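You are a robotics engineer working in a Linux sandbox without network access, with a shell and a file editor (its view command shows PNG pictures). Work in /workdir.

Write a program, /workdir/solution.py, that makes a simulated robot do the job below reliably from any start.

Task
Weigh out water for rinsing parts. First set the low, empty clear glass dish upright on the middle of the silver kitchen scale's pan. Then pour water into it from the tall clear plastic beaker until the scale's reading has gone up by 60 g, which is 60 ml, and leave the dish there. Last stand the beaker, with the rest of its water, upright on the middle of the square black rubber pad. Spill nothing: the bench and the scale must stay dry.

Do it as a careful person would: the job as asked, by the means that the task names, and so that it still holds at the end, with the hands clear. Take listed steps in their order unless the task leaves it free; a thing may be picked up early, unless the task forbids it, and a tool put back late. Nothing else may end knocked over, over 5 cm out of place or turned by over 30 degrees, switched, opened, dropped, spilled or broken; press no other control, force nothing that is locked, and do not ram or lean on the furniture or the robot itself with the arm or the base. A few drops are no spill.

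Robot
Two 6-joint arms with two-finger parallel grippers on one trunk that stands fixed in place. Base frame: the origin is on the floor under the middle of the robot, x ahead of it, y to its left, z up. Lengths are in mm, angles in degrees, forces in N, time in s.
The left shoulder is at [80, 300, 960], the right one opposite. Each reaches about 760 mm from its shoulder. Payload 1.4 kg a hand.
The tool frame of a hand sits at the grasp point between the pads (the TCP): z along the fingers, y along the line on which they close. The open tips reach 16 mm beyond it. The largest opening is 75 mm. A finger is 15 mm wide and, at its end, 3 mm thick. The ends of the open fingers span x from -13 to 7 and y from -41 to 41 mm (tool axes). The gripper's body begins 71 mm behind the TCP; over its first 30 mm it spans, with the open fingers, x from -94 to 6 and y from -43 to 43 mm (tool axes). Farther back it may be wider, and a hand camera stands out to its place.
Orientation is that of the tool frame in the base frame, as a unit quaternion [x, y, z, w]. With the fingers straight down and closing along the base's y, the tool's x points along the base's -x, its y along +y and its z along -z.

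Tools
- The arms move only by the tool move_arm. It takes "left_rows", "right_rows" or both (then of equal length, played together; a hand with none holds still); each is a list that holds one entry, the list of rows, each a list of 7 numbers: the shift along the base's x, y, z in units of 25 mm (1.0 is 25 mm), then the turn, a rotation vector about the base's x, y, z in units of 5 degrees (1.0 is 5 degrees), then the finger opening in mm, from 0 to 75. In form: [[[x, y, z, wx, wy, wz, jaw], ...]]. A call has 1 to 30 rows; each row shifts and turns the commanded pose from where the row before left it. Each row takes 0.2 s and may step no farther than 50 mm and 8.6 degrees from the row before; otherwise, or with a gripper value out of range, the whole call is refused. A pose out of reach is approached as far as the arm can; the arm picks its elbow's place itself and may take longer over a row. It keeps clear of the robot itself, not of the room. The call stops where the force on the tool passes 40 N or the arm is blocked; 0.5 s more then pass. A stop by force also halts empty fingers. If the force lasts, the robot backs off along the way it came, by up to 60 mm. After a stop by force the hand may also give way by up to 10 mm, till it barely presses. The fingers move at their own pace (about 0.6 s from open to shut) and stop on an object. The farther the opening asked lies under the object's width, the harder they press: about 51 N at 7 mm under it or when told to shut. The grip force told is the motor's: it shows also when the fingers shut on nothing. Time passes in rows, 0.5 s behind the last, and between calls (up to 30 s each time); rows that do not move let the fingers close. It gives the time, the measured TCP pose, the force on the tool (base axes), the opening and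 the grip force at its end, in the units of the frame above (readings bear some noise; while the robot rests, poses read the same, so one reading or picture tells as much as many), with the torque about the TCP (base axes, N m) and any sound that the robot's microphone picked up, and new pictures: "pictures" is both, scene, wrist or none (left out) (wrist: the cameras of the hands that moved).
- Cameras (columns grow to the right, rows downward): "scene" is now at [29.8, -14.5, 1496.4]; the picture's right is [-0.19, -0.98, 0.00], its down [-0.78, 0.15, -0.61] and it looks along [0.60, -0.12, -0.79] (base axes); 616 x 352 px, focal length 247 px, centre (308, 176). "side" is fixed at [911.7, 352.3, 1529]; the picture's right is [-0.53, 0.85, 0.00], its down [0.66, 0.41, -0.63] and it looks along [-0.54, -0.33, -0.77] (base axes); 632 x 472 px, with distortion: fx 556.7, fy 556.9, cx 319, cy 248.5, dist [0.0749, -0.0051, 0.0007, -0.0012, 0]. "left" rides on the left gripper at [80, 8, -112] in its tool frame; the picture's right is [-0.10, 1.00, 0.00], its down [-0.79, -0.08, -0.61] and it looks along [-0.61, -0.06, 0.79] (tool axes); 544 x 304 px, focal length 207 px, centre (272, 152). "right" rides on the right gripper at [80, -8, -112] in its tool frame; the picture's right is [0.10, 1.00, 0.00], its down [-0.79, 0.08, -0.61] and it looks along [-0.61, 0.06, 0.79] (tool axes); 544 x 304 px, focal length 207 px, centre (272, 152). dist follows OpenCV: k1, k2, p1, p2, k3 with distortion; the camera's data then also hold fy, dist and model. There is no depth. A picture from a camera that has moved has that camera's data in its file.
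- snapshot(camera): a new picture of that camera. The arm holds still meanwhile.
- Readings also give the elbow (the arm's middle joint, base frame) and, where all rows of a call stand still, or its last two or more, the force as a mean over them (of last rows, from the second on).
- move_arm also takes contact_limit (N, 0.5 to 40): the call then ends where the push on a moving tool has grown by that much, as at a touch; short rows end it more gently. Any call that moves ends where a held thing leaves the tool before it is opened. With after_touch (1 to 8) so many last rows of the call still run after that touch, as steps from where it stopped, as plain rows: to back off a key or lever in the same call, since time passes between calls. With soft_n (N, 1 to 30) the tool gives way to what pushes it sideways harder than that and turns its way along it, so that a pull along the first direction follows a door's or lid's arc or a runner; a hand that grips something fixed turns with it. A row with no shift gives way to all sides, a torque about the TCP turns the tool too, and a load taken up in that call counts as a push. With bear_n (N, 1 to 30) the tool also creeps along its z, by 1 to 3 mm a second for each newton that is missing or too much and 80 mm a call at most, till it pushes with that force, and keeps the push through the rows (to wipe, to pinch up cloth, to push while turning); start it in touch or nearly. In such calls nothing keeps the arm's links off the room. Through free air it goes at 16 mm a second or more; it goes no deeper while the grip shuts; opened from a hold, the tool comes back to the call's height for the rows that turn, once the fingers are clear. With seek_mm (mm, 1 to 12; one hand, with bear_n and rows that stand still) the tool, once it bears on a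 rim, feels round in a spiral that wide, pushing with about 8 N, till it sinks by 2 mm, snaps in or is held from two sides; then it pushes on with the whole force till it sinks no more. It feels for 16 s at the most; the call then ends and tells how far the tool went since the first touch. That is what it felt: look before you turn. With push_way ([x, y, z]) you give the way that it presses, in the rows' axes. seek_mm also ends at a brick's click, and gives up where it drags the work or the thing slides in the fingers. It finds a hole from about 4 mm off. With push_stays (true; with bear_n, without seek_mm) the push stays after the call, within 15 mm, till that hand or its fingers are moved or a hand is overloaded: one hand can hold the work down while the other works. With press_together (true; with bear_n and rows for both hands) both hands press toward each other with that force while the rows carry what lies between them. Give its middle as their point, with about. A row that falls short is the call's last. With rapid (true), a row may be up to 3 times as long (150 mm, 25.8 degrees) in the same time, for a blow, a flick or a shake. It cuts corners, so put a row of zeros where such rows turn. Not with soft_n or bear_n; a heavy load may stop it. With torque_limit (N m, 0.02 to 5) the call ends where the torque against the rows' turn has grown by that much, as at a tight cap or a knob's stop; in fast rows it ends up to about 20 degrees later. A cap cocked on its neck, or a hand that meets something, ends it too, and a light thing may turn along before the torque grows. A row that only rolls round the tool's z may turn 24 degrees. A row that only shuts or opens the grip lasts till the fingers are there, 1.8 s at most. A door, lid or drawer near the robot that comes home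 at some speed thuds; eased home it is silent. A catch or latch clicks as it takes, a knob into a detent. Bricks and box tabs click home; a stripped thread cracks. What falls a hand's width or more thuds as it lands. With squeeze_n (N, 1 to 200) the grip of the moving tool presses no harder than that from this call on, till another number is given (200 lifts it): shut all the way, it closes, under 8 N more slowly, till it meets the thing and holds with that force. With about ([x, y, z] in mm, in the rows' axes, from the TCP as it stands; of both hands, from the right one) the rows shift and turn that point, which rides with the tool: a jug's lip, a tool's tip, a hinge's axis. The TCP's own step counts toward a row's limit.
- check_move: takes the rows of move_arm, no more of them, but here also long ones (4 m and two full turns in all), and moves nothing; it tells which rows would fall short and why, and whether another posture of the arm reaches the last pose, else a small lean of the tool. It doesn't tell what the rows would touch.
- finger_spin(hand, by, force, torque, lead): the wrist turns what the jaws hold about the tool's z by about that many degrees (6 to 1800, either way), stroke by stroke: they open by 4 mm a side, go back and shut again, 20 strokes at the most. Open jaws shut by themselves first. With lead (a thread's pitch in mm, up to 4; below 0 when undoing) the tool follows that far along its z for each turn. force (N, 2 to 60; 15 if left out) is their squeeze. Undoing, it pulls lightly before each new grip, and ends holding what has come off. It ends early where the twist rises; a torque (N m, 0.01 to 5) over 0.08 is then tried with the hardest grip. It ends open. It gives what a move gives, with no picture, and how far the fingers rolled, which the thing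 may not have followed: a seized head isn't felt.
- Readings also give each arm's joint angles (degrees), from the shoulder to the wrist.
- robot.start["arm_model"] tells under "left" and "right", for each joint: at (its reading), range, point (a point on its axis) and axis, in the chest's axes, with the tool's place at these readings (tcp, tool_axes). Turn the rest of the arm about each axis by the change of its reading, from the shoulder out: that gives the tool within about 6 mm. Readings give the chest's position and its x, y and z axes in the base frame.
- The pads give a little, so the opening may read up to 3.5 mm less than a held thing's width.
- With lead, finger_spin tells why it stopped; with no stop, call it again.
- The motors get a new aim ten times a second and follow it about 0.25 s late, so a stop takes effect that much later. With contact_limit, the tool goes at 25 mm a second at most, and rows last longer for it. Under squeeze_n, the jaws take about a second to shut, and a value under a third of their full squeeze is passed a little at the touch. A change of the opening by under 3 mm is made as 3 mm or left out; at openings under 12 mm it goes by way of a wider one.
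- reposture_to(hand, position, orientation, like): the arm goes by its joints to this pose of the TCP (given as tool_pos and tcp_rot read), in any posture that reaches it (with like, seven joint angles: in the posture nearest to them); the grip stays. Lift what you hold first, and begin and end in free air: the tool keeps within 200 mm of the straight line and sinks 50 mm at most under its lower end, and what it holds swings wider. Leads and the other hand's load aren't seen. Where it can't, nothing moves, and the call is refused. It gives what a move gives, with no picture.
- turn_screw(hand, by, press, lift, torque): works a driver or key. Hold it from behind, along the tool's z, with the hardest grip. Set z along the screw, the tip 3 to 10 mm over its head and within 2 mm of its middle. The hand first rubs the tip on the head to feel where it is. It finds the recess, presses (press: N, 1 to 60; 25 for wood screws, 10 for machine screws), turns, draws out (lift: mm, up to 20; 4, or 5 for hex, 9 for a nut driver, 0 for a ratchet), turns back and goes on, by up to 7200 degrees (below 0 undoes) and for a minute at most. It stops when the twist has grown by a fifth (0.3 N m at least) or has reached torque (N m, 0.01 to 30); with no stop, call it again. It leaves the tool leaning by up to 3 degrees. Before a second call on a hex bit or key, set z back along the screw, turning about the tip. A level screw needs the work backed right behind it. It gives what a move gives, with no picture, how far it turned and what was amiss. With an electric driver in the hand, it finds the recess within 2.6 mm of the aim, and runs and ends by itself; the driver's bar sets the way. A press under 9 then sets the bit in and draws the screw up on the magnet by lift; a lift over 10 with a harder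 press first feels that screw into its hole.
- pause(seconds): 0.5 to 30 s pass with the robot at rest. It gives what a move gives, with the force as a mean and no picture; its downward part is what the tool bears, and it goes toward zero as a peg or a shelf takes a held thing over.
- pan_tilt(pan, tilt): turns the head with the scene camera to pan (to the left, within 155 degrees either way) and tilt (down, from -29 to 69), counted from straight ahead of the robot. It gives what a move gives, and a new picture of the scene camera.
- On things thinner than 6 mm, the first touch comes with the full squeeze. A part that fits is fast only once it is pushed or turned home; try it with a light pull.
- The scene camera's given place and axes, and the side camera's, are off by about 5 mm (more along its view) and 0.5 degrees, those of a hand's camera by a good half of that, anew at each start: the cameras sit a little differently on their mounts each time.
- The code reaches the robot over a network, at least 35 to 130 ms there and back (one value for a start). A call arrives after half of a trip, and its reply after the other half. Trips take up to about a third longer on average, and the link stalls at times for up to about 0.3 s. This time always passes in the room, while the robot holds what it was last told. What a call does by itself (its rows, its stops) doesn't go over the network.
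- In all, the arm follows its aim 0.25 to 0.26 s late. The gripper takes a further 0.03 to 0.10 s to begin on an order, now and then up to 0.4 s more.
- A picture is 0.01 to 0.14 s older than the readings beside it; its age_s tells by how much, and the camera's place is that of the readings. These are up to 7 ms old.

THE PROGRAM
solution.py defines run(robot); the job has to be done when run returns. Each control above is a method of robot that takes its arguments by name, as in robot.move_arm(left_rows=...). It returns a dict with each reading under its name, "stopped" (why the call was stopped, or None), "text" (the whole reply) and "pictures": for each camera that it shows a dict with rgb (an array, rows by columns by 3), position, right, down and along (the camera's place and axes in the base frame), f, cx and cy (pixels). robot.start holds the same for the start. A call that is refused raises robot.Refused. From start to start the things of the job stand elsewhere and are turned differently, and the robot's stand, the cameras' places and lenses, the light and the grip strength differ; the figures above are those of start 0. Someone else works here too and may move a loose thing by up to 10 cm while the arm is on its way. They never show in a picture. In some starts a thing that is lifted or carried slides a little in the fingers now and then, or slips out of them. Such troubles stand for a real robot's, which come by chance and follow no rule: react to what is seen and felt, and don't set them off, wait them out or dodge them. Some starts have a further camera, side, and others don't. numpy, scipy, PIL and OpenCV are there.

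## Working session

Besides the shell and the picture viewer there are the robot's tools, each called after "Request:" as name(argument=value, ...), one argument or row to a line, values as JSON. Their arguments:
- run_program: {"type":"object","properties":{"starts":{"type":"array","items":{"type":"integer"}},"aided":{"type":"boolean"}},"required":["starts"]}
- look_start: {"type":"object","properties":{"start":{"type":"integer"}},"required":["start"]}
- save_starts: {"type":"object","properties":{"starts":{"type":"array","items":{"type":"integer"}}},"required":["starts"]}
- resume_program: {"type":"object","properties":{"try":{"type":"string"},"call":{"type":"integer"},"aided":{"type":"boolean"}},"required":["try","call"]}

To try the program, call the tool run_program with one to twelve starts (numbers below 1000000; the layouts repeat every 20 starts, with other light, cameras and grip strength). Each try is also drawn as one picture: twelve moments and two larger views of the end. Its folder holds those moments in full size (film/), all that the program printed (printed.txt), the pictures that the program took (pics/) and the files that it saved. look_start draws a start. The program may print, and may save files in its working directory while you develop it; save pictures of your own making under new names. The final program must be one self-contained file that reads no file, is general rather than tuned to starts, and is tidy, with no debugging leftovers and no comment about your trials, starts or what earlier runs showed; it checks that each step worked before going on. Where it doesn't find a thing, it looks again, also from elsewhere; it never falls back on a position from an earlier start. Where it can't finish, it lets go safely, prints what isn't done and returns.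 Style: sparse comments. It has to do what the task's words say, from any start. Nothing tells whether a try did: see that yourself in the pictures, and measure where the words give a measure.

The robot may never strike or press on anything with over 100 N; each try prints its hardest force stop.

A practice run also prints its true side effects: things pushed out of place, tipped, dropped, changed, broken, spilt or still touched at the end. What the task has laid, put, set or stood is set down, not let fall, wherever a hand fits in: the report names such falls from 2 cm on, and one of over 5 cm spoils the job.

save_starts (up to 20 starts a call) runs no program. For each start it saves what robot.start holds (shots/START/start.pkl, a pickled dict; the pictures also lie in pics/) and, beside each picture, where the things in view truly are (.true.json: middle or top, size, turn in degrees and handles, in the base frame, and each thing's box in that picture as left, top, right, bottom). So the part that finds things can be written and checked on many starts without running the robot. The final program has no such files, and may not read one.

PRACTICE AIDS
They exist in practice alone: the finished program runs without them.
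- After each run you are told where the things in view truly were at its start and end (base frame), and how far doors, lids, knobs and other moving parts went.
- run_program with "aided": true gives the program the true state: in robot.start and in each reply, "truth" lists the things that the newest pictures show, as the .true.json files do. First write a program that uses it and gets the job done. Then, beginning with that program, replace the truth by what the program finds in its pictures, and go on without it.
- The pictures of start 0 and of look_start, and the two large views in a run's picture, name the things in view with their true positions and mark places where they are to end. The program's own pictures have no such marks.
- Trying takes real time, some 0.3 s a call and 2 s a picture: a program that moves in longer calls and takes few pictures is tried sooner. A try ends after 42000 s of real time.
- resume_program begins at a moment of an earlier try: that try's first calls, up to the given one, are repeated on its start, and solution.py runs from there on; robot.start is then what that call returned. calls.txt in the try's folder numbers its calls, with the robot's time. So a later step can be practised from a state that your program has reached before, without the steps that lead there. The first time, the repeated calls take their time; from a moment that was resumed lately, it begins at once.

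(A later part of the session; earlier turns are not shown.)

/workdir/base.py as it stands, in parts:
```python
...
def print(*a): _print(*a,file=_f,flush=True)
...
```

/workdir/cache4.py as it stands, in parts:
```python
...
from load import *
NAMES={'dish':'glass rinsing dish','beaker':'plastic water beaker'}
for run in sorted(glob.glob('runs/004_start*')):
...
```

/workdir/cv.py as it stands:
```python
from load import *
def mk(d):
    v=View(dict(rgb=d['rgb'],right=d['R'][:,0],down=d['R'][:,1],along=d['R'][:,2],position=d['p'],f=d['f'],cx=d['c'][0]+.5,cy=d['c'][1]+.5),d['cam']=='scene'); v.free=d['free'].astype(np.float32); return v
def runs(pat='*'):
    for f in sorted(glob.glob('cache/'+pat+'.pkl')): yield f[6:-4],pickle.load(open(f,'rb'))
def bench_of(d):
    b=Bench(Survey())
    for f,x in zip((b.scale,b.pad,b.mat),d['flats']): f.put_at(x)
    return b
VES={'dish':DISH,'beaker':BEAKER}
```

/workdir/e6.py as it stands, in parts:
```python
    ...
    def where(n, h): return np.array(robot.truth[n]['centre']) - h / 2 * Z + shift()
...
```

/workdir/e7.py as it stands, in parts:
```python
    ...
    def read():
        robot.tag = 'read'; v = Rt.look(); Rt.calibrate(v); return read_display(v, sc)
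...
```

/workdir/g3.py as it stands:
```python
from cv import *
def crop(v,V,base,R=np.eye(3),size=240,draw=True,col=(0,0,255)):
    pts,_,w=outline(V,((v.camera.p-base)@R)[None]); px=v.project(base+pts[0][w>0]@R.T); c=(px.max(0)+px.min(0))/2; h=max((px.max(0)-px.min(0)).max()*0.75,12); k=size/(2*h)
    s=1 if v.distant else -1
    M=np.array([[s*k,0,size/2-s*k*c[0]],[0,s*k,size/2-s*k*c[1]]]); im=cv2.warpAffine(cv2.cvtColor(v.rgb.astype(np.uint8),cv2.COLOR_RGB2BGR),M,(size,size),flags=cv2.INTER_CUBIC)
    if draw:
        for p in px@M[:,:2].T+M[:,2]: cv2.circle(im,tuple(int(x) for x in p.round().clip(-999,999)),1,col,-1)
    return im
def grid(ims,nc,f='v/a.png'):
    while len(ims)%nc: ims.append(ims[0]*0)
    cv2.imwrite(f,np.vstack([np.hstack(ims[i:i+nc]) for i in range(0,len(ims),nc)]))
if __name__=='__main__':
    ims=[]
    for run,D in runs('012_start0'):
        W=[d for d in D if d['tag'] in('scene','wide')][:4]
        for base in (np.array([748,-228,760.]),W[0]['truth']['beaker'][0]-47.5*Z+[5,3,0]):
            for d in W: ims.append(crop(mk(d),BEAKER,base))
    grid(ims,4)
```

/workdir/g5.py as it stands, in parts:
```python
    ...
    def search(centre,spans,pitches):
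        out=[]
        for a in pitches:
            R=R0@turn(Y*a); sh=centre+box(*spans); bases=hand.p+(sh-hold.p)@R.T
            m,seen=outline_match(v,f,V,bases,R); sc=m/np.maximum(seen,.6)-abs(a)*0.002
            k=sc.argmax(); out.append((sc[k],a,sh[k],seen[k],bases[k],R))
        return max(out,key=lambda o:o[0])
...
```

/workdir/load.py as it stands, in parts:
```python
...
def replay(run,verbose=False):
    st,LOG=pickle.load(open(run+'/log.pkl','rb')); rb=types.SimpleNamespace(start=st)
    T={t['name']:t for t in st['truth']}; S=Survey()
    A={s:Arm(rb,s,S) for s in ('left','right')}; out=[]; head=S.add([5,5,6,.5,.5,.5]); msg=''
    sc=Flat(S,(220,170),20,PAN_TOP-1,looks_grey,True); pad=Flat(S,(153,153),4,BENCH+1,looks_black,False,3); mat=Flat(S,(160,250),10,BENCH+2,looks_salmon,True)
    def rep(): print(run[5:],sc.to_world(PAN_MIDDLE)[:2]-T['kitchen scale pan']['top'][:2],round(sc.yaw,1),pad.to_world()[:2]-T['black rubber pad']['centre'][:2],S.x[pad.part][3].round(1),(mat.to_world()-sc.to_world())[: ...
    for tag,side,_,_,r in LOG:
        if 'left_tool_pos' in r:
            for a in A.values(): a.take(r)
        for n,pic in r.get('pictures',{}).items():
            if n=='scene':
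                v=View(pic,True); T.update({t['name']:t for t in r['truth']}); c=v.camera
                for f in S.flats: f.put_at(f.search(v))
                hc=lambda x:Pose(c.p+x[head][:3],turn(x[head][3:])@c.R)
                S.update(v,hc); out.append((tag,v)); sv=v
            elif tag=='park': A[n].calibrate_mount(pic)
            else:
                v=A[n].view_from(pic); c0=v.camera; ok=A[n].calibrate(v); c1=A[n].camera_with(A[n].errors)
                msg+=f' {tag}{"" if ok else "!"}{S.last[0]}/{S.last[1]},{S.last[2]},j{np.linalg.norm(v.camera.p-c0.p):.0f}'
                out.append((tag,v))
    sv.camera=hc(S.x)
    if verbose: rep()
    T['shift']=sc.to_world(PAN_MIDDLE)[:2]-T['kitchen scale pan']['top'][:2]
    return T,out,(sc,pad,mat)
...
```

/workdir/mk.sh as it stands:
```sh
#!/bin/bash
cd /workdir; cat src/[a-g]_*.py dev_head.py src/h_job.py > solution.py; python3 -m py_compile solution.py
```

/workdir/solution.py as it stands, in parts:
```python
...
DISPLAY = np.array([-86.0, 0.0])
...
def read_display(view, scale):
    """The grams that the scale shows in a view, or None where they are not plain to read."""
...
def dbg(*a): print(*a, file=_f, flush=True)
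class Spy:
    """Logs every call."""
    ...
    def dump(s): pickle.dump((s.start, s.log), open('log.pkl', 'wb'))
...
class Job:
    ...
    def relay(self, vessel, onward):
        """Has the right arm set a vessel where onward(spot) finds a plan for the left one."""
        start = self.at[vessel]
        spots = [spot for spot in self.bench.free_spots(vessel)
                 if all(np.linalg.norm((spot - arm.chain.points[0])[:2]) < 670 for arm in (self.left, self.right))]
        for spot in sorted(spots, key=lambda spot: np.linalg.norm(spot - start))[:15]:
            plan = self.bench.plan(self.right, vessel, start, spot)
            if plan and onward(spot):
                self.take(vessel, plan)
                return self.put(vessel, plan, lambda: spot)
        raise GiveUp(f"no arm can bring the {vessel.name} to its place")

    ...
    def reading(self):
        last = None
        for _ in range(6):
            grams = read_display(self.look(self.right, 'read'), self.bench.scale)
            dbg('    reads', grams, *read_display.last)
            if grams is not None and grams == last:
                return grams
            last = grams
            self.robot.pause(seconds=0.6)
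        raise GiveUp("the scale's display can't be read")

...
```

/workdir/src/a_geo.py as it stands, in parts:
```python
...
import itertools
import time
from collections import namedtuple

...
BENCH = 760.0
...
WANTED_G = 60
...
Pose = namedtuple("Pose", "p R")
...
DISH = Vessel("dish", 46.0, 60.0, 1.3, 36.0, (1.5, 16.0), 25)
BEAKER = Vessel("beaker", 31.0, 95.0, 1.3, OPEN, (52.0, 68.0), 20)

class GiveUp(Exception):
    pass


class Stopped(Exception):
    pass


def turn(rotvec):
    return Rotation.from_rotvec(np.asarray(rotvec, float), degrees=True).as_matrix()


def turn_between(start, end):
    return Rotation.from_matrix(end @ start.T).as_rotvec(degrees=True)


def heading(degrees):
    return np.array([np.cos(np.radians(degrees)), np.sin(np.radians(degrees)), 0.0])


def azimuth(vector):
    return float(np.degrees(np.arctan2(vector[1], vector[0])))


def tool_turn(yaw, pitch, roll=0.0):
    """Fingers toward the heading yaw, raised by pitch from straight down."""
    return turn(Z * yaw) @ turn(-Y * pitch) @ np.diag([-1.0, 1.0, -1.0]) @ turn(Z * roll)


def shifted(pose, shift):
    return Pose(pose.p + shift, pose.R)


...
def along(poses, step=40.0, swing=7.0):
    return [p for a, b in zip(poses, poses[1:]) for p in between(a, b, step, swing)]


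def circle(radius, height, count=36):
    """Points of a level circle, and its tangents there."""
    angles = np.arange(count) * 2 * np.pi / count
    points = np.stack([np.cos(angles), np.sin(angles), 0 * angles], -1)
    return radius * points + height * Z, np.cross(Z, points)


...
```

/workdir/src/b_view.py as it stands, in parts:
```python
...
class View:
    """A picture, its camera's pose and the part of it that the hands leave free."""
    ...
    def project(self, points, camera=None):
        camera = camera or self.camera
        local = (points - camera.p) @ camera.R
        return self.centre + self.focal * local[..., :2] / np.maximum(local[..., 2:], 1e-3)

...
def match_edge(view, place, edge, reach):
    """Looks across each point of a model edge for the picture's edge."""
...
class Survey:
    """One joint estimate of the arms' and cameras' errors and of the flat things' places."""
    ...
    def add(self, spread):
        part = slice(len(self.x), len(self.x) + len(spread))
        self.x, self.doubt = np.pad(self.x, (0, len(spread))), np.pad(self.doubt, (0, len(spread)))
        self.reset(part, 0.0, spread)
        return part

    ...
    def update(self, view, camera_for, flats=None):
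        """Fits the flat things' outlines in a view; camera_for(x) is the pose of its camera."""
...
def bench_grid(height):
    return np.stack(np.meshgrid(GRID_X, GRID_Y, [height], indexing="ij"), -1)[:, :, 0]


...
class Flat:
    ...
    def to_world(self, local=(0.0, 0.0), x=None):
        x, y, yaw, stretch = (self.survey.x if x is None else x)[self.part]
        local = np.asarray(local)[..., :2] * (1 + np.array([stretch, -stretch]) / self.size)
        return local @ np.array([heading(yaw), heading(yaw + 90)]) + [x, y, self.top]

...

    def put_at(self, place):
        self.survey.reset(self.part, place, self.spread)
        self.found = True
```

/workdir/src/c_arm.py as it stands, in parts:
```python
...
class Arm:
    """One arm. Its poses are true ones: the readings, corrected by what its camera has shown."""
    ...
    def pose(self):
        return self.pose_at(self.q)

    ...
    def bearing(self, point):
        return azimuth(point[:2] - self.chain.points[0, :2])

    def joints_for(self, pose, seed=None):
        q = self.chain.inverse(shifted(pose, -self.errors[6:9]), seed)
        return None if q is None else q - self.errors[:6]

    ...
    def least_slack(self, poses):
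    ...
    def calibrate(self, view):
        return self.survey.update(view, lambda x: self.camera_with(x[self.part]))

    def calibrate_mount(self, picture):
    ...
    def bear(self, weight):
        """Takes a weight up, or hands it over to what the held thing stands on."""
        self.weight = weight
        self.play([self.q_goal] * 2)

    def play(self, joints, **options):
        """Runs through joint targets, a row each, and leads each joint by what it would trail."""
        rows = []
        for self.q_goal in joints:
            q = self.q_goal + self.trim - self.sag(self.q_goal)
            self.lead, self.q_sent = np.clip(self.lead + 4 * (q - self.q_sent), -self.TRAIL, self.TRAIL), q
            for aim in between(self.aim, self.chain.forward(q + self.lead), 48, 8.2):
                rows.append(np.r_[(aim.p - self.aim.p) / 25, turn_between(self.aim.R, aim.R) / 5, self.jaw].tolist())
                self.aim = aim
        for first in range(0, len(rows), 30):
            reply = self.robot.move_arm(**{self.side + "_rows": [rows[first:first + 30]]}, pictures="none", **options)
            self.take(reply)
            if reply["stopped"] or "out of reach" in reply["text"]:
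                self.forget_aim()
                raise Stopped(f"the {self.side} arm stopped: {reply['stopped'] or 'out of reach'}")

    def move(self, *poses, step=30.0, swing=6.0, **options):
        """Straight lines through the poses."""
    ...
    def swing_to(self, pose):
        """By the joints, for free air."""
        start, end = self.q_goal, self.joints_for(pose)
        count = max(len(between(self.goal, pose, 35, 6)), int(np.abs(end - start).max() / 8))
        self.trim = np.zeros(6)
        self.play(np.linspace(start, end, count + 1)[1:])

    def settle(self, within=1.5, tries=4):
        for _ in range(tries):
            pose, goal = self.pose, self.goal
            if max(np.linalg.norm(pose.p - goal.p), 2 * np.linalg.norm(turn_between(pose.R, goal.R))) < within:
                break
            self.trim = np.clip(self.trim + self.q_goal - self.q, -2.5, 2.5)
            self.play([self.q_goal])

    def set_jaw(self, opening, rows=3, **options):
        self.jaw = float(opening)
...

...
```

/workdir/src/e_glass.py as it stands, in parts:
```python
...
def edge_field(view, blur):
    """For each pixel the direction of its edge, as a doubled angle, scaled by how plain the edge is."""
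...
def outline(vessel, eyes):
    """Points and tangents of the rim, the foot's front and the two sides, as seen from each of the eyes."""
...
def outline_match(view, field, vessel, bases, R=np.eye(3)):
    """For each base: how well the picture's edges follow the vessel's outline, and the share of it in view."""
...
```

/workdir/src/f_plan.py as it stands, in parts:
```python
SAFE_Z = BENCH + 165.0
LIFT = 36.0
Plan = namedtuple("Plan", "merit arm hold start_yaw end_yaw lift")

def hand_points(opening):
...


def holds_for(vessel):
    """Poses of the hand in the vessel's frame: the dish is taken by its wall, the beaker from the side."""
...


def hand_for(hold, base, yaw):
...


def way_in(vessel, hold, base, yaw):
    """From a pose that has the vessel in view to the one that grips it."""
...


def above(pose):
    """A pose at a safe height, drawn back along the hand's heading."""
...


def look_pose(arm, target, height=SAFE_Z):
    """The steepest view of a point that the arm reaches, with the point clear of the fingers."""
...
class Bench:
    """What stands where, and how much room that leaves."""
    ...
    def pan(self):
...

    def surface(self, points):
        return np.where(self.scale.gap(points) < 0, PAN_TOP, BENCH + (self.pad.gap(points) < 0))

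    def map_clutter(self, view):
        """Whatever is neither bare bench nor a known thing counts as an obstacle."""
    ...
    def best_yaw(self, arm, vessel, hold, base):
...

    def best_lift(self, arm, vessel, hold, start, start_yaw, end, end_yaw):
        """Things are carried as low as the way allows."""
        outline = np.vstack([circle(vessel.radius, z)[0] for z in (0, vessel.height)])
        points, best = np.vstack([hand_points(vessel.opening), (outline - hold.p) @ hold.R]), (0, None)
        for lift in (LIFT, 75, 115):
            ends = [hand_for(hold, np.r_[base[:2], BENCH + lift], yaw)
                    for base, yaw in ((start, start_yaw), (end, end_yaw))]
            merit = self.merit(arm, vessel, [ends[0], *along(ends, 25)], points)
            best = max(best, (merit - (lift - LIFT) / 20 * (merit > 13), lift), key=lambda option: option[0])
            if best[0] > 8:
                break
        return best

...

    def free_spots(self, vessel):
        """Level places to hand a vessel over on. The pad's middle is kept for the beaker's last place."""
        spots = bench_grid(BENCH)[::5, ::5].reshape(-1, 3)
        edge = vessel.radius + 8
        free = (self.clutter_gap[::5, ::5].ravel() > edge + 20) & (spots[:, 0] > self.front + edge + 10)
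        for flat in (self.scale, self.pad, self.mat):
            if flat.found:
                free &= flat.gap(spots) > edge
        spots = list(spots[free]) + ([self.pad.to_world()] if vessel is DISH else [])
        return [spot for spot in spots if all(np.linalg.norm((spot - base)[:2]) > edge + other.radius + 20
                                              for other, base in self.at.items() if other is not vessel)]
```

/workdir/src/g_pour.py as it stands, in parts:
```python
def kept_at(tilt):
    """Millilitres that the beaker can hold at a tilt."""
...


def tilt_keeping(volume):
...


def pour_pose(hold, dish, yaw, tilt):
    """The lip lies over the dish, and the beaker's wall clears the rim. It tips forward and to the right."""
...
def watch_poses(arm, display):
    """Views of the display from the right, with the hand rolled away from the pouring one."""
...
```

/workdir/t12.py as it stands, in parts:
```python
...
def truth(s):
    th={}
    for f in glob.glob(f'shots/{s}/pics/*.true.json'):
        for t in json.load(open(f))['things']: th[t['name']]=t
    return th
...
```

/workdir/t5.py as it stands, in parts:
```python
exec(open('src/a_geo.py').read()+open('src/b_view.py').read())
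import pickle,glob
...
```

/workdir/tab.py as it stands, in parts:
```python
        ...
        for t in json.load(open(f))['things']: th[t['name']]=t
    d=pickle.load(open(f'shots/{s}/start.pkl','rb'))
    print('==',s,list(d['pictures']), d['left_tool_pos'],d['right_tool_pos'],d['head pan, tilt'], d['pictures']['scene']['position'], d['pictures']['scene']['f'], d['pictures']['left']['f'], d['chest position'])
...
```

View /workdir/v/a.png

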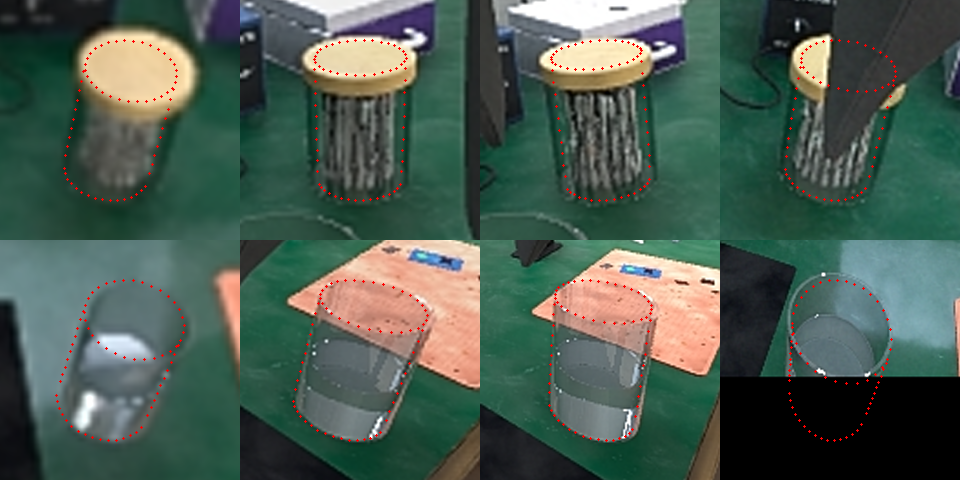

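```bash
cd /workdir; sed -i 's/pts,_,w=outline/pts,_=outline/; s/pts\[0\]\[w>0\]/pts[0]/' g3.py; python3 g5.py
```

```text
0 29 dish shut 0.67 seen 0.75 rot 0.0 [ 0.  -3.   1.5] err [ 2.5 -1.1  1.6] tilt 0 2
0 32 dish held 0.70 seen 0.77 rot 0.0 [-1. -1.  1.] err [ 1.5 -0.   1.4] tilt 0 1
0 34 dish held 0.63 seen 0.76 rot -7.0 [-3.  -2.5  4.5] err [-0.6 -0.5  4. ] tilt 7 3
0 56 beaker shut 0.57 seen 0.73 rot 0.0 [ 2.  -1.   3.5] err [-0.  -1.1 -0. ] tilt 1 0
0 59 beaker held 0.61 seen 0.72 rot 0.0 [ 1.  -0.5  1.5] err [-0.5 -0.3  0. ] tilt 1 1
0 62 beaker held 0.47 seen 0.76 rot -5.0 [ 9.  -1.5  3.5] err [ 4.3 -0.7 -0.9] tilt 5 1
0 96 beaker tilted 0.69 seen 0.69 rot -1.0 [-1.   1.   3.5] err [-5.6 -0.1 -1.6] tilt 62 62
0 105 beaker held 0.63 seen 0.76 rot -3.0 [ 5.  -0.5  2. ] err [ 0.7 -2.2  0.1] tilt 3 3
17 29 dish shut 0.59 seen 0.75 rot 0.0 [-2.   2.   1.5] err [4.6 1.1 0.5] tilt 0 1
17 32 dish held 0.65 seen 0.75 rot -1.0 [-3.   1.5  1. ] err [4.4 2.2 0.9] tilt 1 0
17 34 dish held 0.68 seen 0.75 rot -1.0 [-2.  -0.5  4.5] err [ 8.1 -2.2 -0.8] tilt 1 1
17 52 dish shut 0.72 seen 0.76 rot 1.0 [-2.  2.  0.] err [ 1.9  1.5 -0.3] tilt 1 1
17 55 dish held 0.72 seen 0.76 rot 1.0 [-2.   2.5 -2.5] err [ 2.8 -0.3 -1.2] tilt 1 0
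17 57 dish held 0.74 seen 0.75 rot 0.0 [-2.   1.5  1.5] err [-0.7  1.9 -0.3] tilt 1 1
17 83 beaker shut 0.60 seen 0.78 rot 1.0 [5.  0.  1.5] err [ 5.1  2.3 -0.1] tilt 1 0
17 86 beaker held 0.56 seen 0.77 rot 0.0 [ 1.   1.5 -3.5] err [ 2.9  3.2 -1.9] tilt 0 0
17 89 beaker held 0.48 seen 0.83 rot -5.0 [13.  -1.   3.5] err [ 5.1 -0.6 -1.9] tilt 6 2
17 134 beaker tilted 0.57 seen 0.76 rot -1.0 [2.  0.5 3. ] err [-4.5 -0.3 -1.1] tilt 68 68
17 143 beaker held 0.56 seen 0.77 rot -1.0 [ 6.  -0.5  3.5] err [ 4.3 -1.3  0.1] tilt 1 1
2 24 dish shut 0.61 seen 0.75 rot 0.0 [-2.   0.5  3.5] err [5.2 0.9 1.1] tilt 0 2
2 27 dish held 0.57 seen 0.74 rot -7.0 [-5.   1.5  6. ] err [4.4 2.9 3.8] tilt 7 1
2 29 dish held 0.53 seen 0.73 rot -8.0 [-6.   1.5  7.5] err [2.8 1.4 4.5] tilt 8 2
2 52 beaker shut 0.57 seen 0.77 rot 2.0 [0.  0.5 1. ] err [-2.1  2.4 -0.3] tilt 2 0
2 54 beaker held 0.56 seen 0.77 rot 2.0 [1.  0.5 0. ] err [-0.5  1.8 -0. ] tilt 2 0
2 56 beaker held 0.52 seen 0.73 rot 0.0 [-1.   0.5 -0.5] err [0.8 2.5 1.2] tilt 0 1
2 79 beaker shut 0.46 seen 0.68 rot 2.0 [-2.   1.  -0.5] err [-2.2 -0.2 -0.6] tilt 2 0
2 82 beaker held 0.62 seen 0.65 rot 3.0 [-2.   0.   1.5] err [-1.6 -1.1  3.9] tilt 3 0
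2 84 beaker held 0.44 seen 0.59 rot 4.0 [ 12.   -0.5 -24. ] err [ 3.3 -0.6  1.7] tilt 4 2
2 130 beaker tilted 0.47 seen 0.49 rot -16.0 [-10.   2. -19.] err [-5.5  1.5  5.7] tilt 59 68
7 36 dish shut 0.63 seen 0.74 rot -1.0 [ 0.  -1.   4.5] err [3.1 0.2 1. ] tilt 1 1
7 38 dish held 0.78 seen 0.74 rot -1.0 [ 0.  -0.5  5. ] err [3.3 1.3 3. ] tilt 1 2
7 40 dish held 0.71 seen 0.74 rot -1.0 [-1.   1.   3.5] err [2.3 2.  0.9] tilt 1 2
7 62 beaker shut 0.69 seen 0.75 rot 1.0 [ 2.   2.  -0.5] err [ 1.5  0.4 -0.1] tilt 1 0
7 65 beaker held 0.64 seen 0.75 rot 1.0 [ 1.  0. -2.] err [ 1.3  1.1 -0.4] tilt 1 1
7 68 beaker held 0.57 seen 0.75 rot 0.0 [ 5.  -0.5  0. ] err [ 0.7  0.7 -0.4] tilt 0 1
7 111 beaker tilted 0.58 seen 0.72 rot -2.0 [ 0.  0. -1.] err [-3.   0.2 -1.8] tilt 67 68
7 120 beaker held 0.62 seen 0.75 rot -2.0 [ 6.   0.  -0.5] err [ 5.7 -0.7  0.1] tilt 2 0
```

```bash
cd /workdir; cat > t13.py <<'E'
from load import *
for s in range(20):
    st=pickle.load(open(f'shots/{s}/start.pkl','rb')); import json
    T={}
    for f in glob.glob(f'shots/{s}/pics/*.true.json')+glob.glob(f'shots/{s}/*.true.json'):
        j=json.load(open(f)); j=j if isinstance(j,list) else j.get('things',j)
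        for t in j: T[t['name']]=t
    S=Survey(); rb=types.SimpleNamespace(start=st); a=Arm(rb,'left',S); b=Bench(S); v=View(st['pictures']['scene'],True)
    for f in S.flats:
        p=f.search(v)
        if p is not None: f.put_at(p)
    b.map_clutter(v); pan=np.array(T['kitchen scale pan']['top']); hold=holds_for(BEAKER)[0]
    sl=[a.least_slack([hand_for(hold,np.r_[pan[:2]+[dx,dy],BENCH+36],a.bearing(pan+[dx,dy,0])) for dy in(-120,-60,0,60,120)]) for dx in(-112,-150,-175)]
    g=lambda n:(np.array(T[n]['centre'][:2])-pan[:2]).round() if n in T else None
    print(s,'front',b.front,'pan',pan[:2],'yaw',round(b.scale.yaw),'slack',np.round(sl),'pad',g('black rubber pad'),'beaker',g('plastic water beaker'),'dish',g('glass rinsing dish'),'steel',g('steel parts dish'))
E
python3 t13.py
```

```text
0 front 432.0 pan [638.  80.] yaw 0 slack [41. 32. 26.] pad [-128. -180.] beaker [-142. -307.] dish [   2. -160.] steel [-48. 240.]
1 front 388.0 pan [588. 130.] yaw 0 slack [27. 18. 13.] pad [-128. -180.] beaker [-160. -355.] dish [  35. -152.] steel None
2 front 436.0 pan [638.  80.] yaw 0 slack [41. 32. 26.] pad [-139. -196.] beaker [ -95. -358.] dish [  38. -210.] steel [-48. 240.]
3 front 432.0 pan [638. 130.] yaw 5 slack [39. 30. 24.] pad [-128. -180.] beaker [-155. -315.] dish [  37. -167.] steel None
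4 front 384.0 pan [588.  80.] yaw 0 slack [29. 20. 15.] pad [-128. -180.] beaker [-172. -322.] dish [  52. -172.] steel [-48. 240.]
5 front 448.0 pan [638. 130.] yaw 0 slack [39. 30. 24.] pad [-140. -182.] beaker [ -63. -329.] dish [  39. -183.] steel None
6 front 424.0 pan [638. 130.] yaw 0 slack [39. 30. 24.] pad [-132. -193.] beaker [-138. -360.] dish [  25. -207.] steel [-48. 240.]
7 front 444.0 pan [638. 180.] yaw 0 slack [38. 29. 23.] pad [-128. -180.] beaker [ -91. -303.] dish [  40. -177.] steel None
8 front 436.0 pan [638. 130.] yaw 0 slack [39. 30. 24.] pad [-128. -180.] beaker [-154. -325.] dish [  48. -194.] steel None
9 front 440.0 pan [638. 130.] yaw 0 slack [39. 30. 24.] pad [-128. -180.] beaker [-110. -347.] dish [  37. -161.] steel [-48. 240.]
10 front 444.0 pan [638.  80.] yaw 0 slack [41. 32. 26.] pad [-128. -180.] beaker [-116. -353.] dish [  40. -192.] steel [-48. 240.]
11 front 392.0 pan [588. 130.] yaw 0 slack [27. 18. 13.] pad [-141. -196.] beaker [-121. -345.] dish [  13. -157.] steel None
12 front 440.0 pan [638. 180.] yaw 0 slack [38. 29. 23.] pad [-124. -197.] beaker [-144. -354.] dish [  49. -207.] steel None
13 front 444.0 pan [638.  80.] yaw 0 slack [41. 32. 26.] pad [-128. -180.] beaker [ -67. -327.] dish [  43. -206.] steel [-48. 240.]
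14 front 380.0 pan [588. 180.] yaw 0 slack [26. 17. 12.] pad [-141. -185.] beaker [ -81. -351.] dish [  -6. -220.] steel None
15 front 432.0 pan [638. 130.] yaw 0 slack [39. 30. 24.] pad [-128. -180.] beaker [-102. -309.] dish [  35. -176.] steel None
16 front 444.0 pan [638. 130.] yaw 0 slack [39. 30. 24.] pad [-130. -192.] beaker [-142. -319.] dish [  10. -288.] steel [-48. 240.]
17 front 476.0 pan [688. 130.] yaw 0 slack [40. 42. 36.] pad [-128. -180.] beaker [-174. -360.] dish [  10. -187.] steel [-48. 240.]
18 front 388.0 pan [588. 130.] yaw 0 slack [27. 18. 13.] pad [-128. -180.] beaker [-126. -345.] dish [  10. -152.] steel None
19 front 380.0 pan [588. 130.] yaw 0 slack [27. 18. 13.] pad [-128. -180.] beaker [-113. -306.] dish [  47. -159.] steel None
```

```bash
cd /workdir; cp -r src src_v1; cat >> src/e_glass.py <<'E'
def offsets(reach, step, depths=(0.0,)):
    across = np.arange(-reach, reach + step / 2, step)
    return np.stack(np.meshgrid(across, across, depths), -1).reshape(-1, 3)


def best_match(views, vessel, bases, R=np.eye(3), blur=0.7):
    """The base whose outline the views show most plainly, and how plainly."""
    follows, seen = np.sum([outline_match(view, edge_field(view, blur), vessel, bases, R) for view in views], 0)
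    scores = follows / np.maximum(seen, 0.7 * len(views) ** 0.75)
    return bases[scores.argmax()], scores.max()


def find_standing(view, vessel, expected, surface, reach=130):
    """The foot of an upright vessel near where it is expected, or None."""
    found = []
    for radius, least in ((14, 0.36), (reach, 0.46)):
        bases = expected + offsets(radius, 2)
        bases[:, 2] = surface(bases)
        base, score = best_match([view], vessel, best_match([view], vessel, bases)[0] + offsets(2, 0.5))
        found.append((score - least, base))
    margin, base = max(found, key=lambda option: option[0])
    find_standing.last = [round(m, 2) for m, _ in found]
    return base if margin > 0 else None


def find_held(view, vessel, hand, hold):
    """The hold as the hand's own camera shows it, or None."""
    R = hand.R @ hold.R.T
    slides = np.stack(np.meshgrid(np.arange(-21, 22, 3), np.arange(-4.5, 5, 1.5), np.arange(-42, 10, 1.5)), -1)
    base, _ = best_match([view], vessel, hand.p + (slides.reshape(-1, 3) - hold.p) @ R.T, R)
    base, score = best_match([view], vessel, base + offsets(2, 0.5, np.arange(-1, 1.1, 0.5)) @ R.T, R)
    find_held.last = round(score, 2)
    return Pose((hand.p - base) @ R, hold.R) if score > 0.36 else None


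E
python3 - <<'E'
import re
p='src/f_plan.py'; s=open(p).read()
s=s.replace('Plan = namedtuple("Plan", "merit arm hold start_yaw end_yaw lift")','Plan = namedtuple("Plan", "merit arm hold yaw")')
a=s.index('    def best_lift'); b=s.index('    def free_spots')
s=s[:a]+'''    def way(self, arm, vessel, hold, start, end):
        """Merit and stops (x, y, z, yaw) of a carry. It stays as low as it can and passes in front of the dish."""
        corners = [self.at[DISH] + [-112, y, 0] for y in np.array([-70, 70]) * np.sign(end[1] - start[1])]
        corners = [np.r_[corner, arm.bearing(corner)] for corner in corners
                   if vessel is BEAKER and (corner[1] - start[1]) * (end[1] - corner[1]) > 0]
        body = np.vstack([circle(vessel.radius, z)[0] for z in (0, vessel.height)])
        points, options = np.vstack([hand_points(vessel.opening), (body - hold.p) @ hold.R]), []
        for lift in (LIFT, 75, 115):
            stops = np.array([start, *corners, end])
            stops[:, 2] = BENCH + lift
            poses = [hand_for(hold, stop[:3], stop[3]) for stop in stops]
            options.append((self.merit(arm, vessel, [poses[0], *along(poses, 25)], points), stops))
            if options[-1][0] > 8:
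                break
        return max(options, key=lambda option: option[0])

    def onward(self, arm, vessel, hold, start, end):
        """Merit and stops for carrying a vessel from start (x, y, z, yaw) and setting it down at end."""
        merit, yaw = self.best_yaw(arm, vessel, hold, end)
        if merit <= 7:
            return merit, None
        way_merit, stops = self.way(arm, vessel, hold, start, np.r_[end, yaw])
        return min(merit, way_merit), stops

    def plan(self, arm, vessel, start, end=None):
        """The best way for an arm to take a vessel at start and, if an end is given, to set it down there."""
        best = None
        for hold in holds_for(vessel):
            merit, yaw = self.best_yaw(arm, vessel, hold, start)
            if end is not None and merit > 7:
                merit = min(merit, self.onward(arm, vessel, hold, np.r_[start, yaw], end)[0])
            if merit > (best.merit if best else 7):
                best = Plan(merit, arm, hold, yaw)
                if merit > 13:
                    break
        return best

'''+s[b:]
s=s.replace('''    def surface(self, points):''','''    def place_for(self, vessel):
        return self.pan if vessel is DISH else self.pad.to_world()

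    def surface(self, points):''')
open(p,'w').write(s)
p='src/b_view.py'; s=open(p).read()
s=s.replace('''    def put_at(self, place):''','''    def missing_in(self, view):
        """Whether the view shows where the outline should be, but no outline."""
        points, _, _, seen = match_edge(view, lambda _, p: view.project(self.to_world(p)), self.edge, 4)
        self.last = (len(points), seen)
        return seen >= 25 and len(points) < 0.35 * seen

    def put_at(self, place):''')
open(p,'w').write(s)
E
cat > src/h_job.py <<'E'


class Job:
    def __init__(self, robot):
        self.robot, self.survey = robot, Survey()
        self.left, self.right = Arm(robot, "left", self.survey), Arm(robot, "right", self.survey)
        self.head = self.survey.add([5, 5, 6, 0.5, 0.5, 0.5])
        self.bench = Bench(self.survey)
        self.at = self.bench.at
        self.working, self.carried, self.hold = None, None, None
        self.empty_reading, self.poured, self.volume = None, 0, 185.0

    # Moving and looking

    def travel(self, arm, pose):
        if arm.goal.p[2] < SAFE_Z - 10:
            arm.move(above(arm.goal), step=20)
        arm.swing_to(pose)

    def park(self, arm):
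        self.travel(arm, Pose(np.array([400.0, 410 * arm.outward, 1010]), tool_turn(18 * arm.outward, 60)))

    def use(self, arm):
        if self.working not in (None, arm):
            self.park(self.working)
        self.working = arm

    def nearer_arm(self, point):
        return min(self.left, self.right, key=lambda arm: arm.distance(point))

    def look(self, arm, tag=''):
        self.robot.tag = tag
        view = arm.look()
        c0 = view.camera; ok = arm.calibrate(view); dbg('  look', len(self.robot.log), tag, arm.side, ok, *self.survey.last, view.camera.p - c0.p)
        return view

    def look_at(self, arm, point, height=SAFE_Z, tag=''):
        self.use(arm)
        self.travel(arm, look_pose(arm, point, height))
        return self.look(arm, tag)

    def overview(self):
        """Finds the scale and the pad with the head's camera."""
        self.use(None)
        self.robot.tag = 'scene'
        for pan, tilt in ((0, 52), (-20, 48), (20, 48), (0, 40), (0, 62)):
            view = View(self.robot.pan_tilt(pan=pan, tilt=tilt)["pictures"]["scene"], distant=True)
            places = {flat: flat.search(view) for flat in self.survey.flats}
            for flat, place in places.items():
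                if place is not None:
                    flat.put_at(place)
            if self.bench.scale.found and self.bench.pad.found:
                camera = view.camera
                self.survey.update(view, lambda x: Pose(camera.p + x[self.head][:3], turn(x[self.head][3:]) @ camera.R))
                return view
        raise GiveUp("the scale or the pad can't be found")

    def survey_bench(self):
        scene = self.overview()
        pad = self.bench.pad.to_world()
        views = [scene, self.look_at(self.left, (pad + self.bench.pan) / 2, SAFE_Z + 50, 'wide'),
                 self.look_at(self.left, pad + [100, -40, 30], SAFE_Z + 20, 'wide'),
                 self.look_at(self.right, pad + [50, -80, 30], SAFE_Z + 70, 'wide')]
        for vessel in (BEAKER, DISH):
            self.at[vessel] = self.search(vessel, views)
        self.bench.map_clutter(scene)

    def search(self, vessel, views):
        """Takes the likeliest place on the whole bench, and makes sure of it from close by."""
        bases = bench_grid(BENCH).reshape(-1, 3)
        bases = bases[np.minimum(self.left.distance(bases), self.right.distance(bases)) < 740]
        bases[:, 2] = self.bench.surface(bases)
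        for _ in range(6):
            guess, score = best_match(views, vessel, bases, blur=1.0)
            self.show('guess %.2f' % score, vessel, guess)
            view = self.look_at(self.nearer_arm(guess), guess + vessel.height / 2 * Z, tag=vessel.name)
            base = find_standing(view, vessel, guess, self.bench.surface, 30)
            self.show('sure %s' % find_standing.last, vessel, base)
            if base is not None:
                return base
            views, bases = [*views, view], bases[np.linalg.norm(bases - guess, axis=1) > 25]
        raise GiveUp(f"the {vessel.name} can't be found standing on the bench")

    def show(self, tag, vessel, base):
        t = self.robot.truth.get({'dish': 'glass rinsing dish', 'beaker': 'plastic water beaker'}[vessel.name])
        e = ''
        if t and base is not None and 'kitchen scale pan' in self.robot.truth:
            shift = np.r_[self.bench.pan[:2] - self.robot.truth['kitchen scale pan']['top'][:2], 0]
            e = f"err {base + vessel.height / 2 * Z - t['centre'] - shift} tilt {t['tilt']}"
        dbg(vessel.name, len(self.robot.log), tag, base, e)

    def spot(self, vessel, view):
        """Notes where a view has a vessel standing, and tells how far that is from where it was expected."""
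        base = find_standing(view, vessel, self.at[vessel], self.bench.surface)
        self.show('spot %s' % find_standing.last, vessel, base)
        if base is None:
            raise Trouble(f"the {vessel.name} is not where it was")
        shift, self.at[vessel] = np.linalg.norm(base - self.at[vessel]), base
        return shift

    # Taking, carrying and setting down

    def take(self, vessel, plan):
        """Grips a vessel. Returns False, with the hand clear, if it turns out to stand elsewhere."""
        arm, hold, yaw = plan.arm, plan.hold, plan.yaw
        dbg('take', vessel.name, arm.side, round(plan.merit, 1), hold.p, round(np.degrees(np.arccos(-hold.R[2, 2]))), round(yaw))
        if self.spot(vessel, self.look_at(arm, self.at[vessel] + vessel.height / 2 * Z, tag=vessel.name)) > 20:
            return False
        arm.jaw = vessel.opening
        self.travel(arm, above(way_in(vessel, hold, self.at[vessel], yaw)[0]))
        passed = []
        for stage, (step, allowed) in enumerate(((15, 20), (12, 12), (8, 7))):
            passed.append(way_in(vessel, hold, self.at[vessel], yaw)[stage])
            arm.move(passed[-1], step=step)
            arm.settle(tries=2 * stage)
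            try:
                astray = self.spot(vessel, self.look(arm, vessel.name + (' near', ' ready', ' grip')[stage])) > allowed
            except Trouble:
                astray = True
            if astray:
                arm.move(*passed[::-1], above(passed[0]), step=12)
                return False
        arm.set_jaw(0, squeeze_n=vessel.squeeze)
        self.carried, self.hold = vessel, hold
        self.check_hold()
        arm.weight, arm.weight_at = vessel.weight + self.water_weight(vessel), (25 * Z - hold.p) @ hold.R
        return True

    def water_weight(self, vessel):
        return 0.0098 * self.poured * (1 if vessel is DISH else -1)

    def holds(self):
        low, high = self.carried.grip_range
        return low < self.working.opening < high

    def check_hold(self):
        """Measures where the vessel sits in the fingers."""
        arm, vessel = self.working, self.carried
        if not self.holds():
            raise Trouble(f"the {vessel.name} is not in the hand")
        view = self.look(arm, vessel.name + ' held')
        self.hold = find_held(view, vessel, arm.pose, self.hold) or self.hold
        R = arm.pose.R @ self.hold.R.T
        self.show(f'held {find_held.last} {self.hold.p} w {arm.opening} off {arm.pose.p - arm.goal.p}', vessel, arm.pose.p + R @ (vessel.height / 2 * Z - self.hold.p) - vessel.height / 2 * Z)
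        return view

    def stance(self):
        """Foot and yaw of the carried vessel."""
        goal = self.working.goal
        R = goal.R @ self.hold.R.T
        return np.r_[goal.p - R @ self.hold.p, azimuth(R[:, 0])]

    def carry(self, stops):
        """Goes through the stops in short stages, and makes up for any sliding after each."""
        arm = self.working
        stages = [stage for a, b in zip(stops, stops[1:])
                  for stage in np.linspace(a, b, int(np.linalg.norm((b - a)[:2]) / 150) + 2)[1:]]
        for stage in (stops[0], *stages):
            for _ in range(3):
                hold = self.hold
                arm.move(hand_for(hold, stage[:3], stage[3]), step=8 if stage is stops[0] else 15)
                arm.settle(4, 1)
                view = self.check_hold()
                if self.hold.p[2] - hold.p[2] < 6:
                    break
        return view

    def put(self, where, flat=None):
        """Sets the carried vessel down at where(), which is asked anew as the view improves."""
        arm, vessel = self.working, self.carried
        _, stops = self.bench.onward(arm, vessel, self.hold, self.stance(), where())
        if stops is None:
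            raise Trouble(f"there is no room to set the {vessel.name} down")
        view, yaw = self.carry(list(stops)), stops[-1][3]
        gone = flat and flat.missing_in(view)
        if flat: dbg('flat', flat.last)
        if gone:
            raise Trouble(f"the place for the {vessel.name} has moved")
        arm.move(hand_for(self.hold, where() + 12 * Z, yaw), step=6)
        arm.settle()
        self.check_hold()
        arm.move(hand_for(self.hold, where() - Z, yaw), step=4)
        arm.bear(0)
        self.at[vessel] = where()
        self.let_go()

    def let_go(self):
        arm, vessel, self.carried = self.working, self.carried, None
        arm.weight = 0
        arm.set_jaw(vessel.opening)
        back = -heading(azimuth(arm.goal.R[:, 2]))
        arm.move(shifted(arm.goal, 40 * Z if vessel is DISH else 66 * back + 6 * Z), step=10)
        arm.move(above(arm.goal), step=20)

    def put_aside(self):
        """Sets the carried vessel on the nearest free spot that has room for the hand."""
        arm, vessel, here = self.working, self.carried, self.stance()
        spots = sorted(self.bench.free_spots(vessel), key=lambda spot: np.linalg.norm(spot - here[:3]))
        aside = next((spot for spot in spots[:60:2] if self.bench.onward(arm, vessel, self.hold, here, spot)[0] > 12),
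                     self.at[vessel])
        dbg('aside', here, aside)
        self.put(lambda: aside)

    def relay(self, vessel, end=None):
        """Has the right arm set a vessel where the left one can take it on."""
        bench, start = self.bench, self.at[vessel]
        spots = [spot for spot in bench.free_spots(vessel) if max(self.left.distance(spot), self.right.distance(spot)) < 670]
        for spot in sorted(spots, key=lambda spot: np.linalg.norm(spot - start))[:20]:
            plan = bench.plan(self.right, vessel, start, spot)
            if plan and bench.plan(self.left, vessel, spot, end):
                if self.take(vessel, plan):
                    self.put(lambda: spot)
                return
        raise GiveUp(f"no arm can bring the {vessel.name} to its place")

    def bring(self, vessel):
        """Sets a vessel in its place, and looks how well that went."""
        bench = self.bench
        flat = bench.scale if vessel is DISH else bench.pad
        if not self.carried:
            plans = [bench.plan(arm, vessel, self.at[vessel], bench.place_for(vessel)) for arm in (self.left, self.right)]
            if not any(plans):
                return self.relay(vessel, bench.place_for(vessel))
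            if not self.take(vessel, max(filter(None, plans), key=lambda plan: round(plan.merit / 4))):
                return
        self.put(lambda: bench.place_for(vessel), flat)
        view = self.look_at(self.left, bench.place_for(vessel) + 30 * (-X if vessel is DISH else Z), tag=vessel.name + (' on pan' if vessel is DISH else ' on pad'))
        gone = flat.missing_in(view); dbg('flat', flat.last)
        if gone:
            raise Trouble(f"the place for the {vessel.name} has moved")
        self.spot(vessel, view)
        dbg('OFF BY', vessel.name, self.at[vessel] - bench.place_for(vessel))

    def in_place(self, vessel):
        return vessel in self.at and vessel is not self.carried and np.linalg.norm(self.at[vessel] - self.bench.place_for(vessel)) < 9

    # Pouring

    def watch(self, index=0):
        poses = watch_poses(self.right, self.bench.scale.to_world(DISPLAY))
        if not poses:
            raise GiveUp("the right hand can't get a view of the scale's display")
        self.right.jaw = 4.0
        self.right.swing_to(shifted(poses[index % len(poses)], WATCH_WAY))
        self.right.move(poses[index % len(poses)], step=20)

    def reading(self):
        """The scale's reading, once two looks in a row agree on it."""
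        for index in range(1, 4):
            last = None
            for _ in range(5):
                self.robot.pause(seconds=0.6)
                grams = read_display(self.look(self.right, 'read'), self.bench.scale)
                dbg('    reads', grams, *read_display.last)
                if grams is not None and grams == last:
                    return grams
                last = grams
            self.right.move(shifted(self.right.goal, WATCH_WAY))
            self.watch(index)
        raise GiveUp("the scale's display can't be read")

    def pour(self):
        bench, arm = self.bench, self.left
        plan = bench.plan(arm, BEAKER, self.at[BEAKER])
        if not plan:
            return self.relay(BEAKER)
        if not self.take(BEAKER, plan):
            return
        dish = self.at[DISH]
        yaw = max(arm.bearing(dish) - np.arange(10, 31, 5),
                  key=lambda yaw: arm.least_slack([pour_pose(self.hold, dish, yaw, tilt) for tilt in (0, 50, 85)]))
        foot = pour_pose(self.hold, dish, yaw, 0).p - turn(Z * yaw) @ self.hold.p
        view = self.carry(list(bench.way(arm, BEAKER, self.hold, self.stance(), np.r_[foot, yaw])[1]))
        if self.spot(DISH, view) > 15:
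            raise Trouble("the dish has moved")
        self.at[DISH] = dish
        if self.hold.p[2] < LOOSE_HOLD:
            self.watch()
            try:
                self.dose(dish, yaw)
            finally:
                self.right.move(shifted(self.right.goal, WATCH_WAY))
                self.park(self.right)
        if not self.weighed():
            self.put_aside()

    def weighed(self):
        return self.poured >= WANTED_G - 1

    def dose(self, dish, yaw):
        """Pours in brisk dips, since a slow trickle runs down the beaker's wall, and weighs after each."""
        arm, tilt, share = self.left, 0.0, 0.68

        def tilts(start, end, pace):
            angles = np.linspace(start, end, int(np.ceil(abs(end - start) / pace)) + 1)
            return [pour_pose(self.hold, dish, yaw, angle) for angle in angles]

        if self.empty_reading is None:
            self.empty_reading = self.reading()
        try:
            for _ in range(12):
                missing = WANTED_G - self.poured
                portion = min(missing if missing < 10 else 0.85 * missing, 40)
                rest, peak = tilt_keeping(self.volume + 25), tilt_keeping(self.volume - 6 - portion / share)
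                arm.move(*tilts(tilt, rest, 4))
                tilt = rest
                self.check_hold()
                if self.hold.p[2] >= LOOSE_HOLD:
                    break
                arm.move(*tilts(rest, rest, 1))
                arm.settle(1.0)
                rise = [pour_pose(self.hold, dish, yaw, angle) for angle in np.arange(peak, rest, -3)[::-1]]
                arm.play([arm.joints_for(pose, arm.q) for pose in [*rise, *tilts(peak, rest, 6)]])
                gain = self.reading() - self.empty_reading - self.poured
                self.poured += gain
                self.volume = kept_at(peak) + 6 + gain * (1 - share) / share
                arm.weight = BEAKER.weight + self.water_weight(BEAKER)
                dbg('pulse', round(rest, 1), round(peak, 1), 'kept', round(kept_at(peak), 1), 'aim', round(portion), 'gain', gain, 'sum', self.poured, 'err', arm.pose.p - arm.goal.p, turn_between(arm.goal.R, arm.pose.R))
                if self.weighed():
                    break
        finally:
            if self.holds():
                arm.move(*tilts(tilt, 0, 5))
        self.poured = self.reading() - self.empty_reading
        dbg('POURED', self.poured)

    # The whole job

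    def free_hand(self):
        if self.carried and self.holds():
            self.put_aside()
        elif self.carried:
            self.carried, self.working.weight = None, 0
            self.working.move(shifted(self.working.goal, 40 * Z), step=10)

    def undone(self):
        steps = {"the dish is not on the middle of the pan": self.in_place(DISH),
                 f"{self.poured} g are poured, not {WANTED_G}": abs(self.poured - WANTED_G) <= 3,
                 "the beaker is not on the middle of the pad": self.in_place(BEAKER)}
        return [step for step, done in steps.items() if not done]

    def work(self):
        for arm in (self.left, self.right):
            self.park(arm)
            arm.calibrate_mount(self.robot.snapshot(camera=arm.side)["pictures"][arm.side])
        surveyed = False
        for _ in range(20):
            try:
                if not surveyed:
                    self.free_hand()
                    self.survey_bench()
                    surveyed = True
                if not self.in_place(DISH):
                    self.bring(DISH)
                elif not self.weighed():
                    self.pour()
                elif not self.in_place(BEAKER):
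                    self.bring(BEAKER)
                else:
                    return
            except Trouble as trouble:
                dbg('TROUBLE', len(self.robot.log), trouble)
                surveyed = False
        raise GiveUp("too many things went wrong")


def run(robot):
    robot = Spy(robot)
    try:
        job = Job(robot)
        job.work()
        job.look_at(job.left, job.bench.pan - 30 * X, tag='final')
        job.use(None)
        dbg('UNDONE', job.undone())
    except Exception:
        import traceback; dbg(traceback.format_exc()); print('FAILED')
    finally:
        robot.dump()
E
python3 - <<'E'
p='src/a_geo.py'; s=open(p).read()
s=s.replace('''class GiveUp(Exception):
    pass


class Stopped(Exception):
    pass
''','''class Trouble(Exception):
    """Something went wrong that a fresh look at the bench may mend."""


class GiveUp(Exception):
    """The job can't be finished."""
''').replace("import time\n","")
open(p,'w').write(s)
p='src/c_arm.py'; s=open(p).read()
s=s.replace('raise Stopped','raise Trouble').replace('''    def joints_for(self''','''    def distance(self, points):
        return np.linalg.norm((points - self.chain.points[0])[..., :2], axis=-1)

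    def joints_for(self''')
open(p,'w').write(s)
p='src/g_pour.py'; s=open(p).read()
s='''# With the grip this far up the beaker, it has slid too far to pour with.
LOOSE_HOLD = 79.0
WATCH_WAY = np.array([-40.0, -40.0, 70.0])


'''+s
open(p,'w').write(s)
E
./mk.sh; wc -l solution.py
```

```text
1262 solution.py
```

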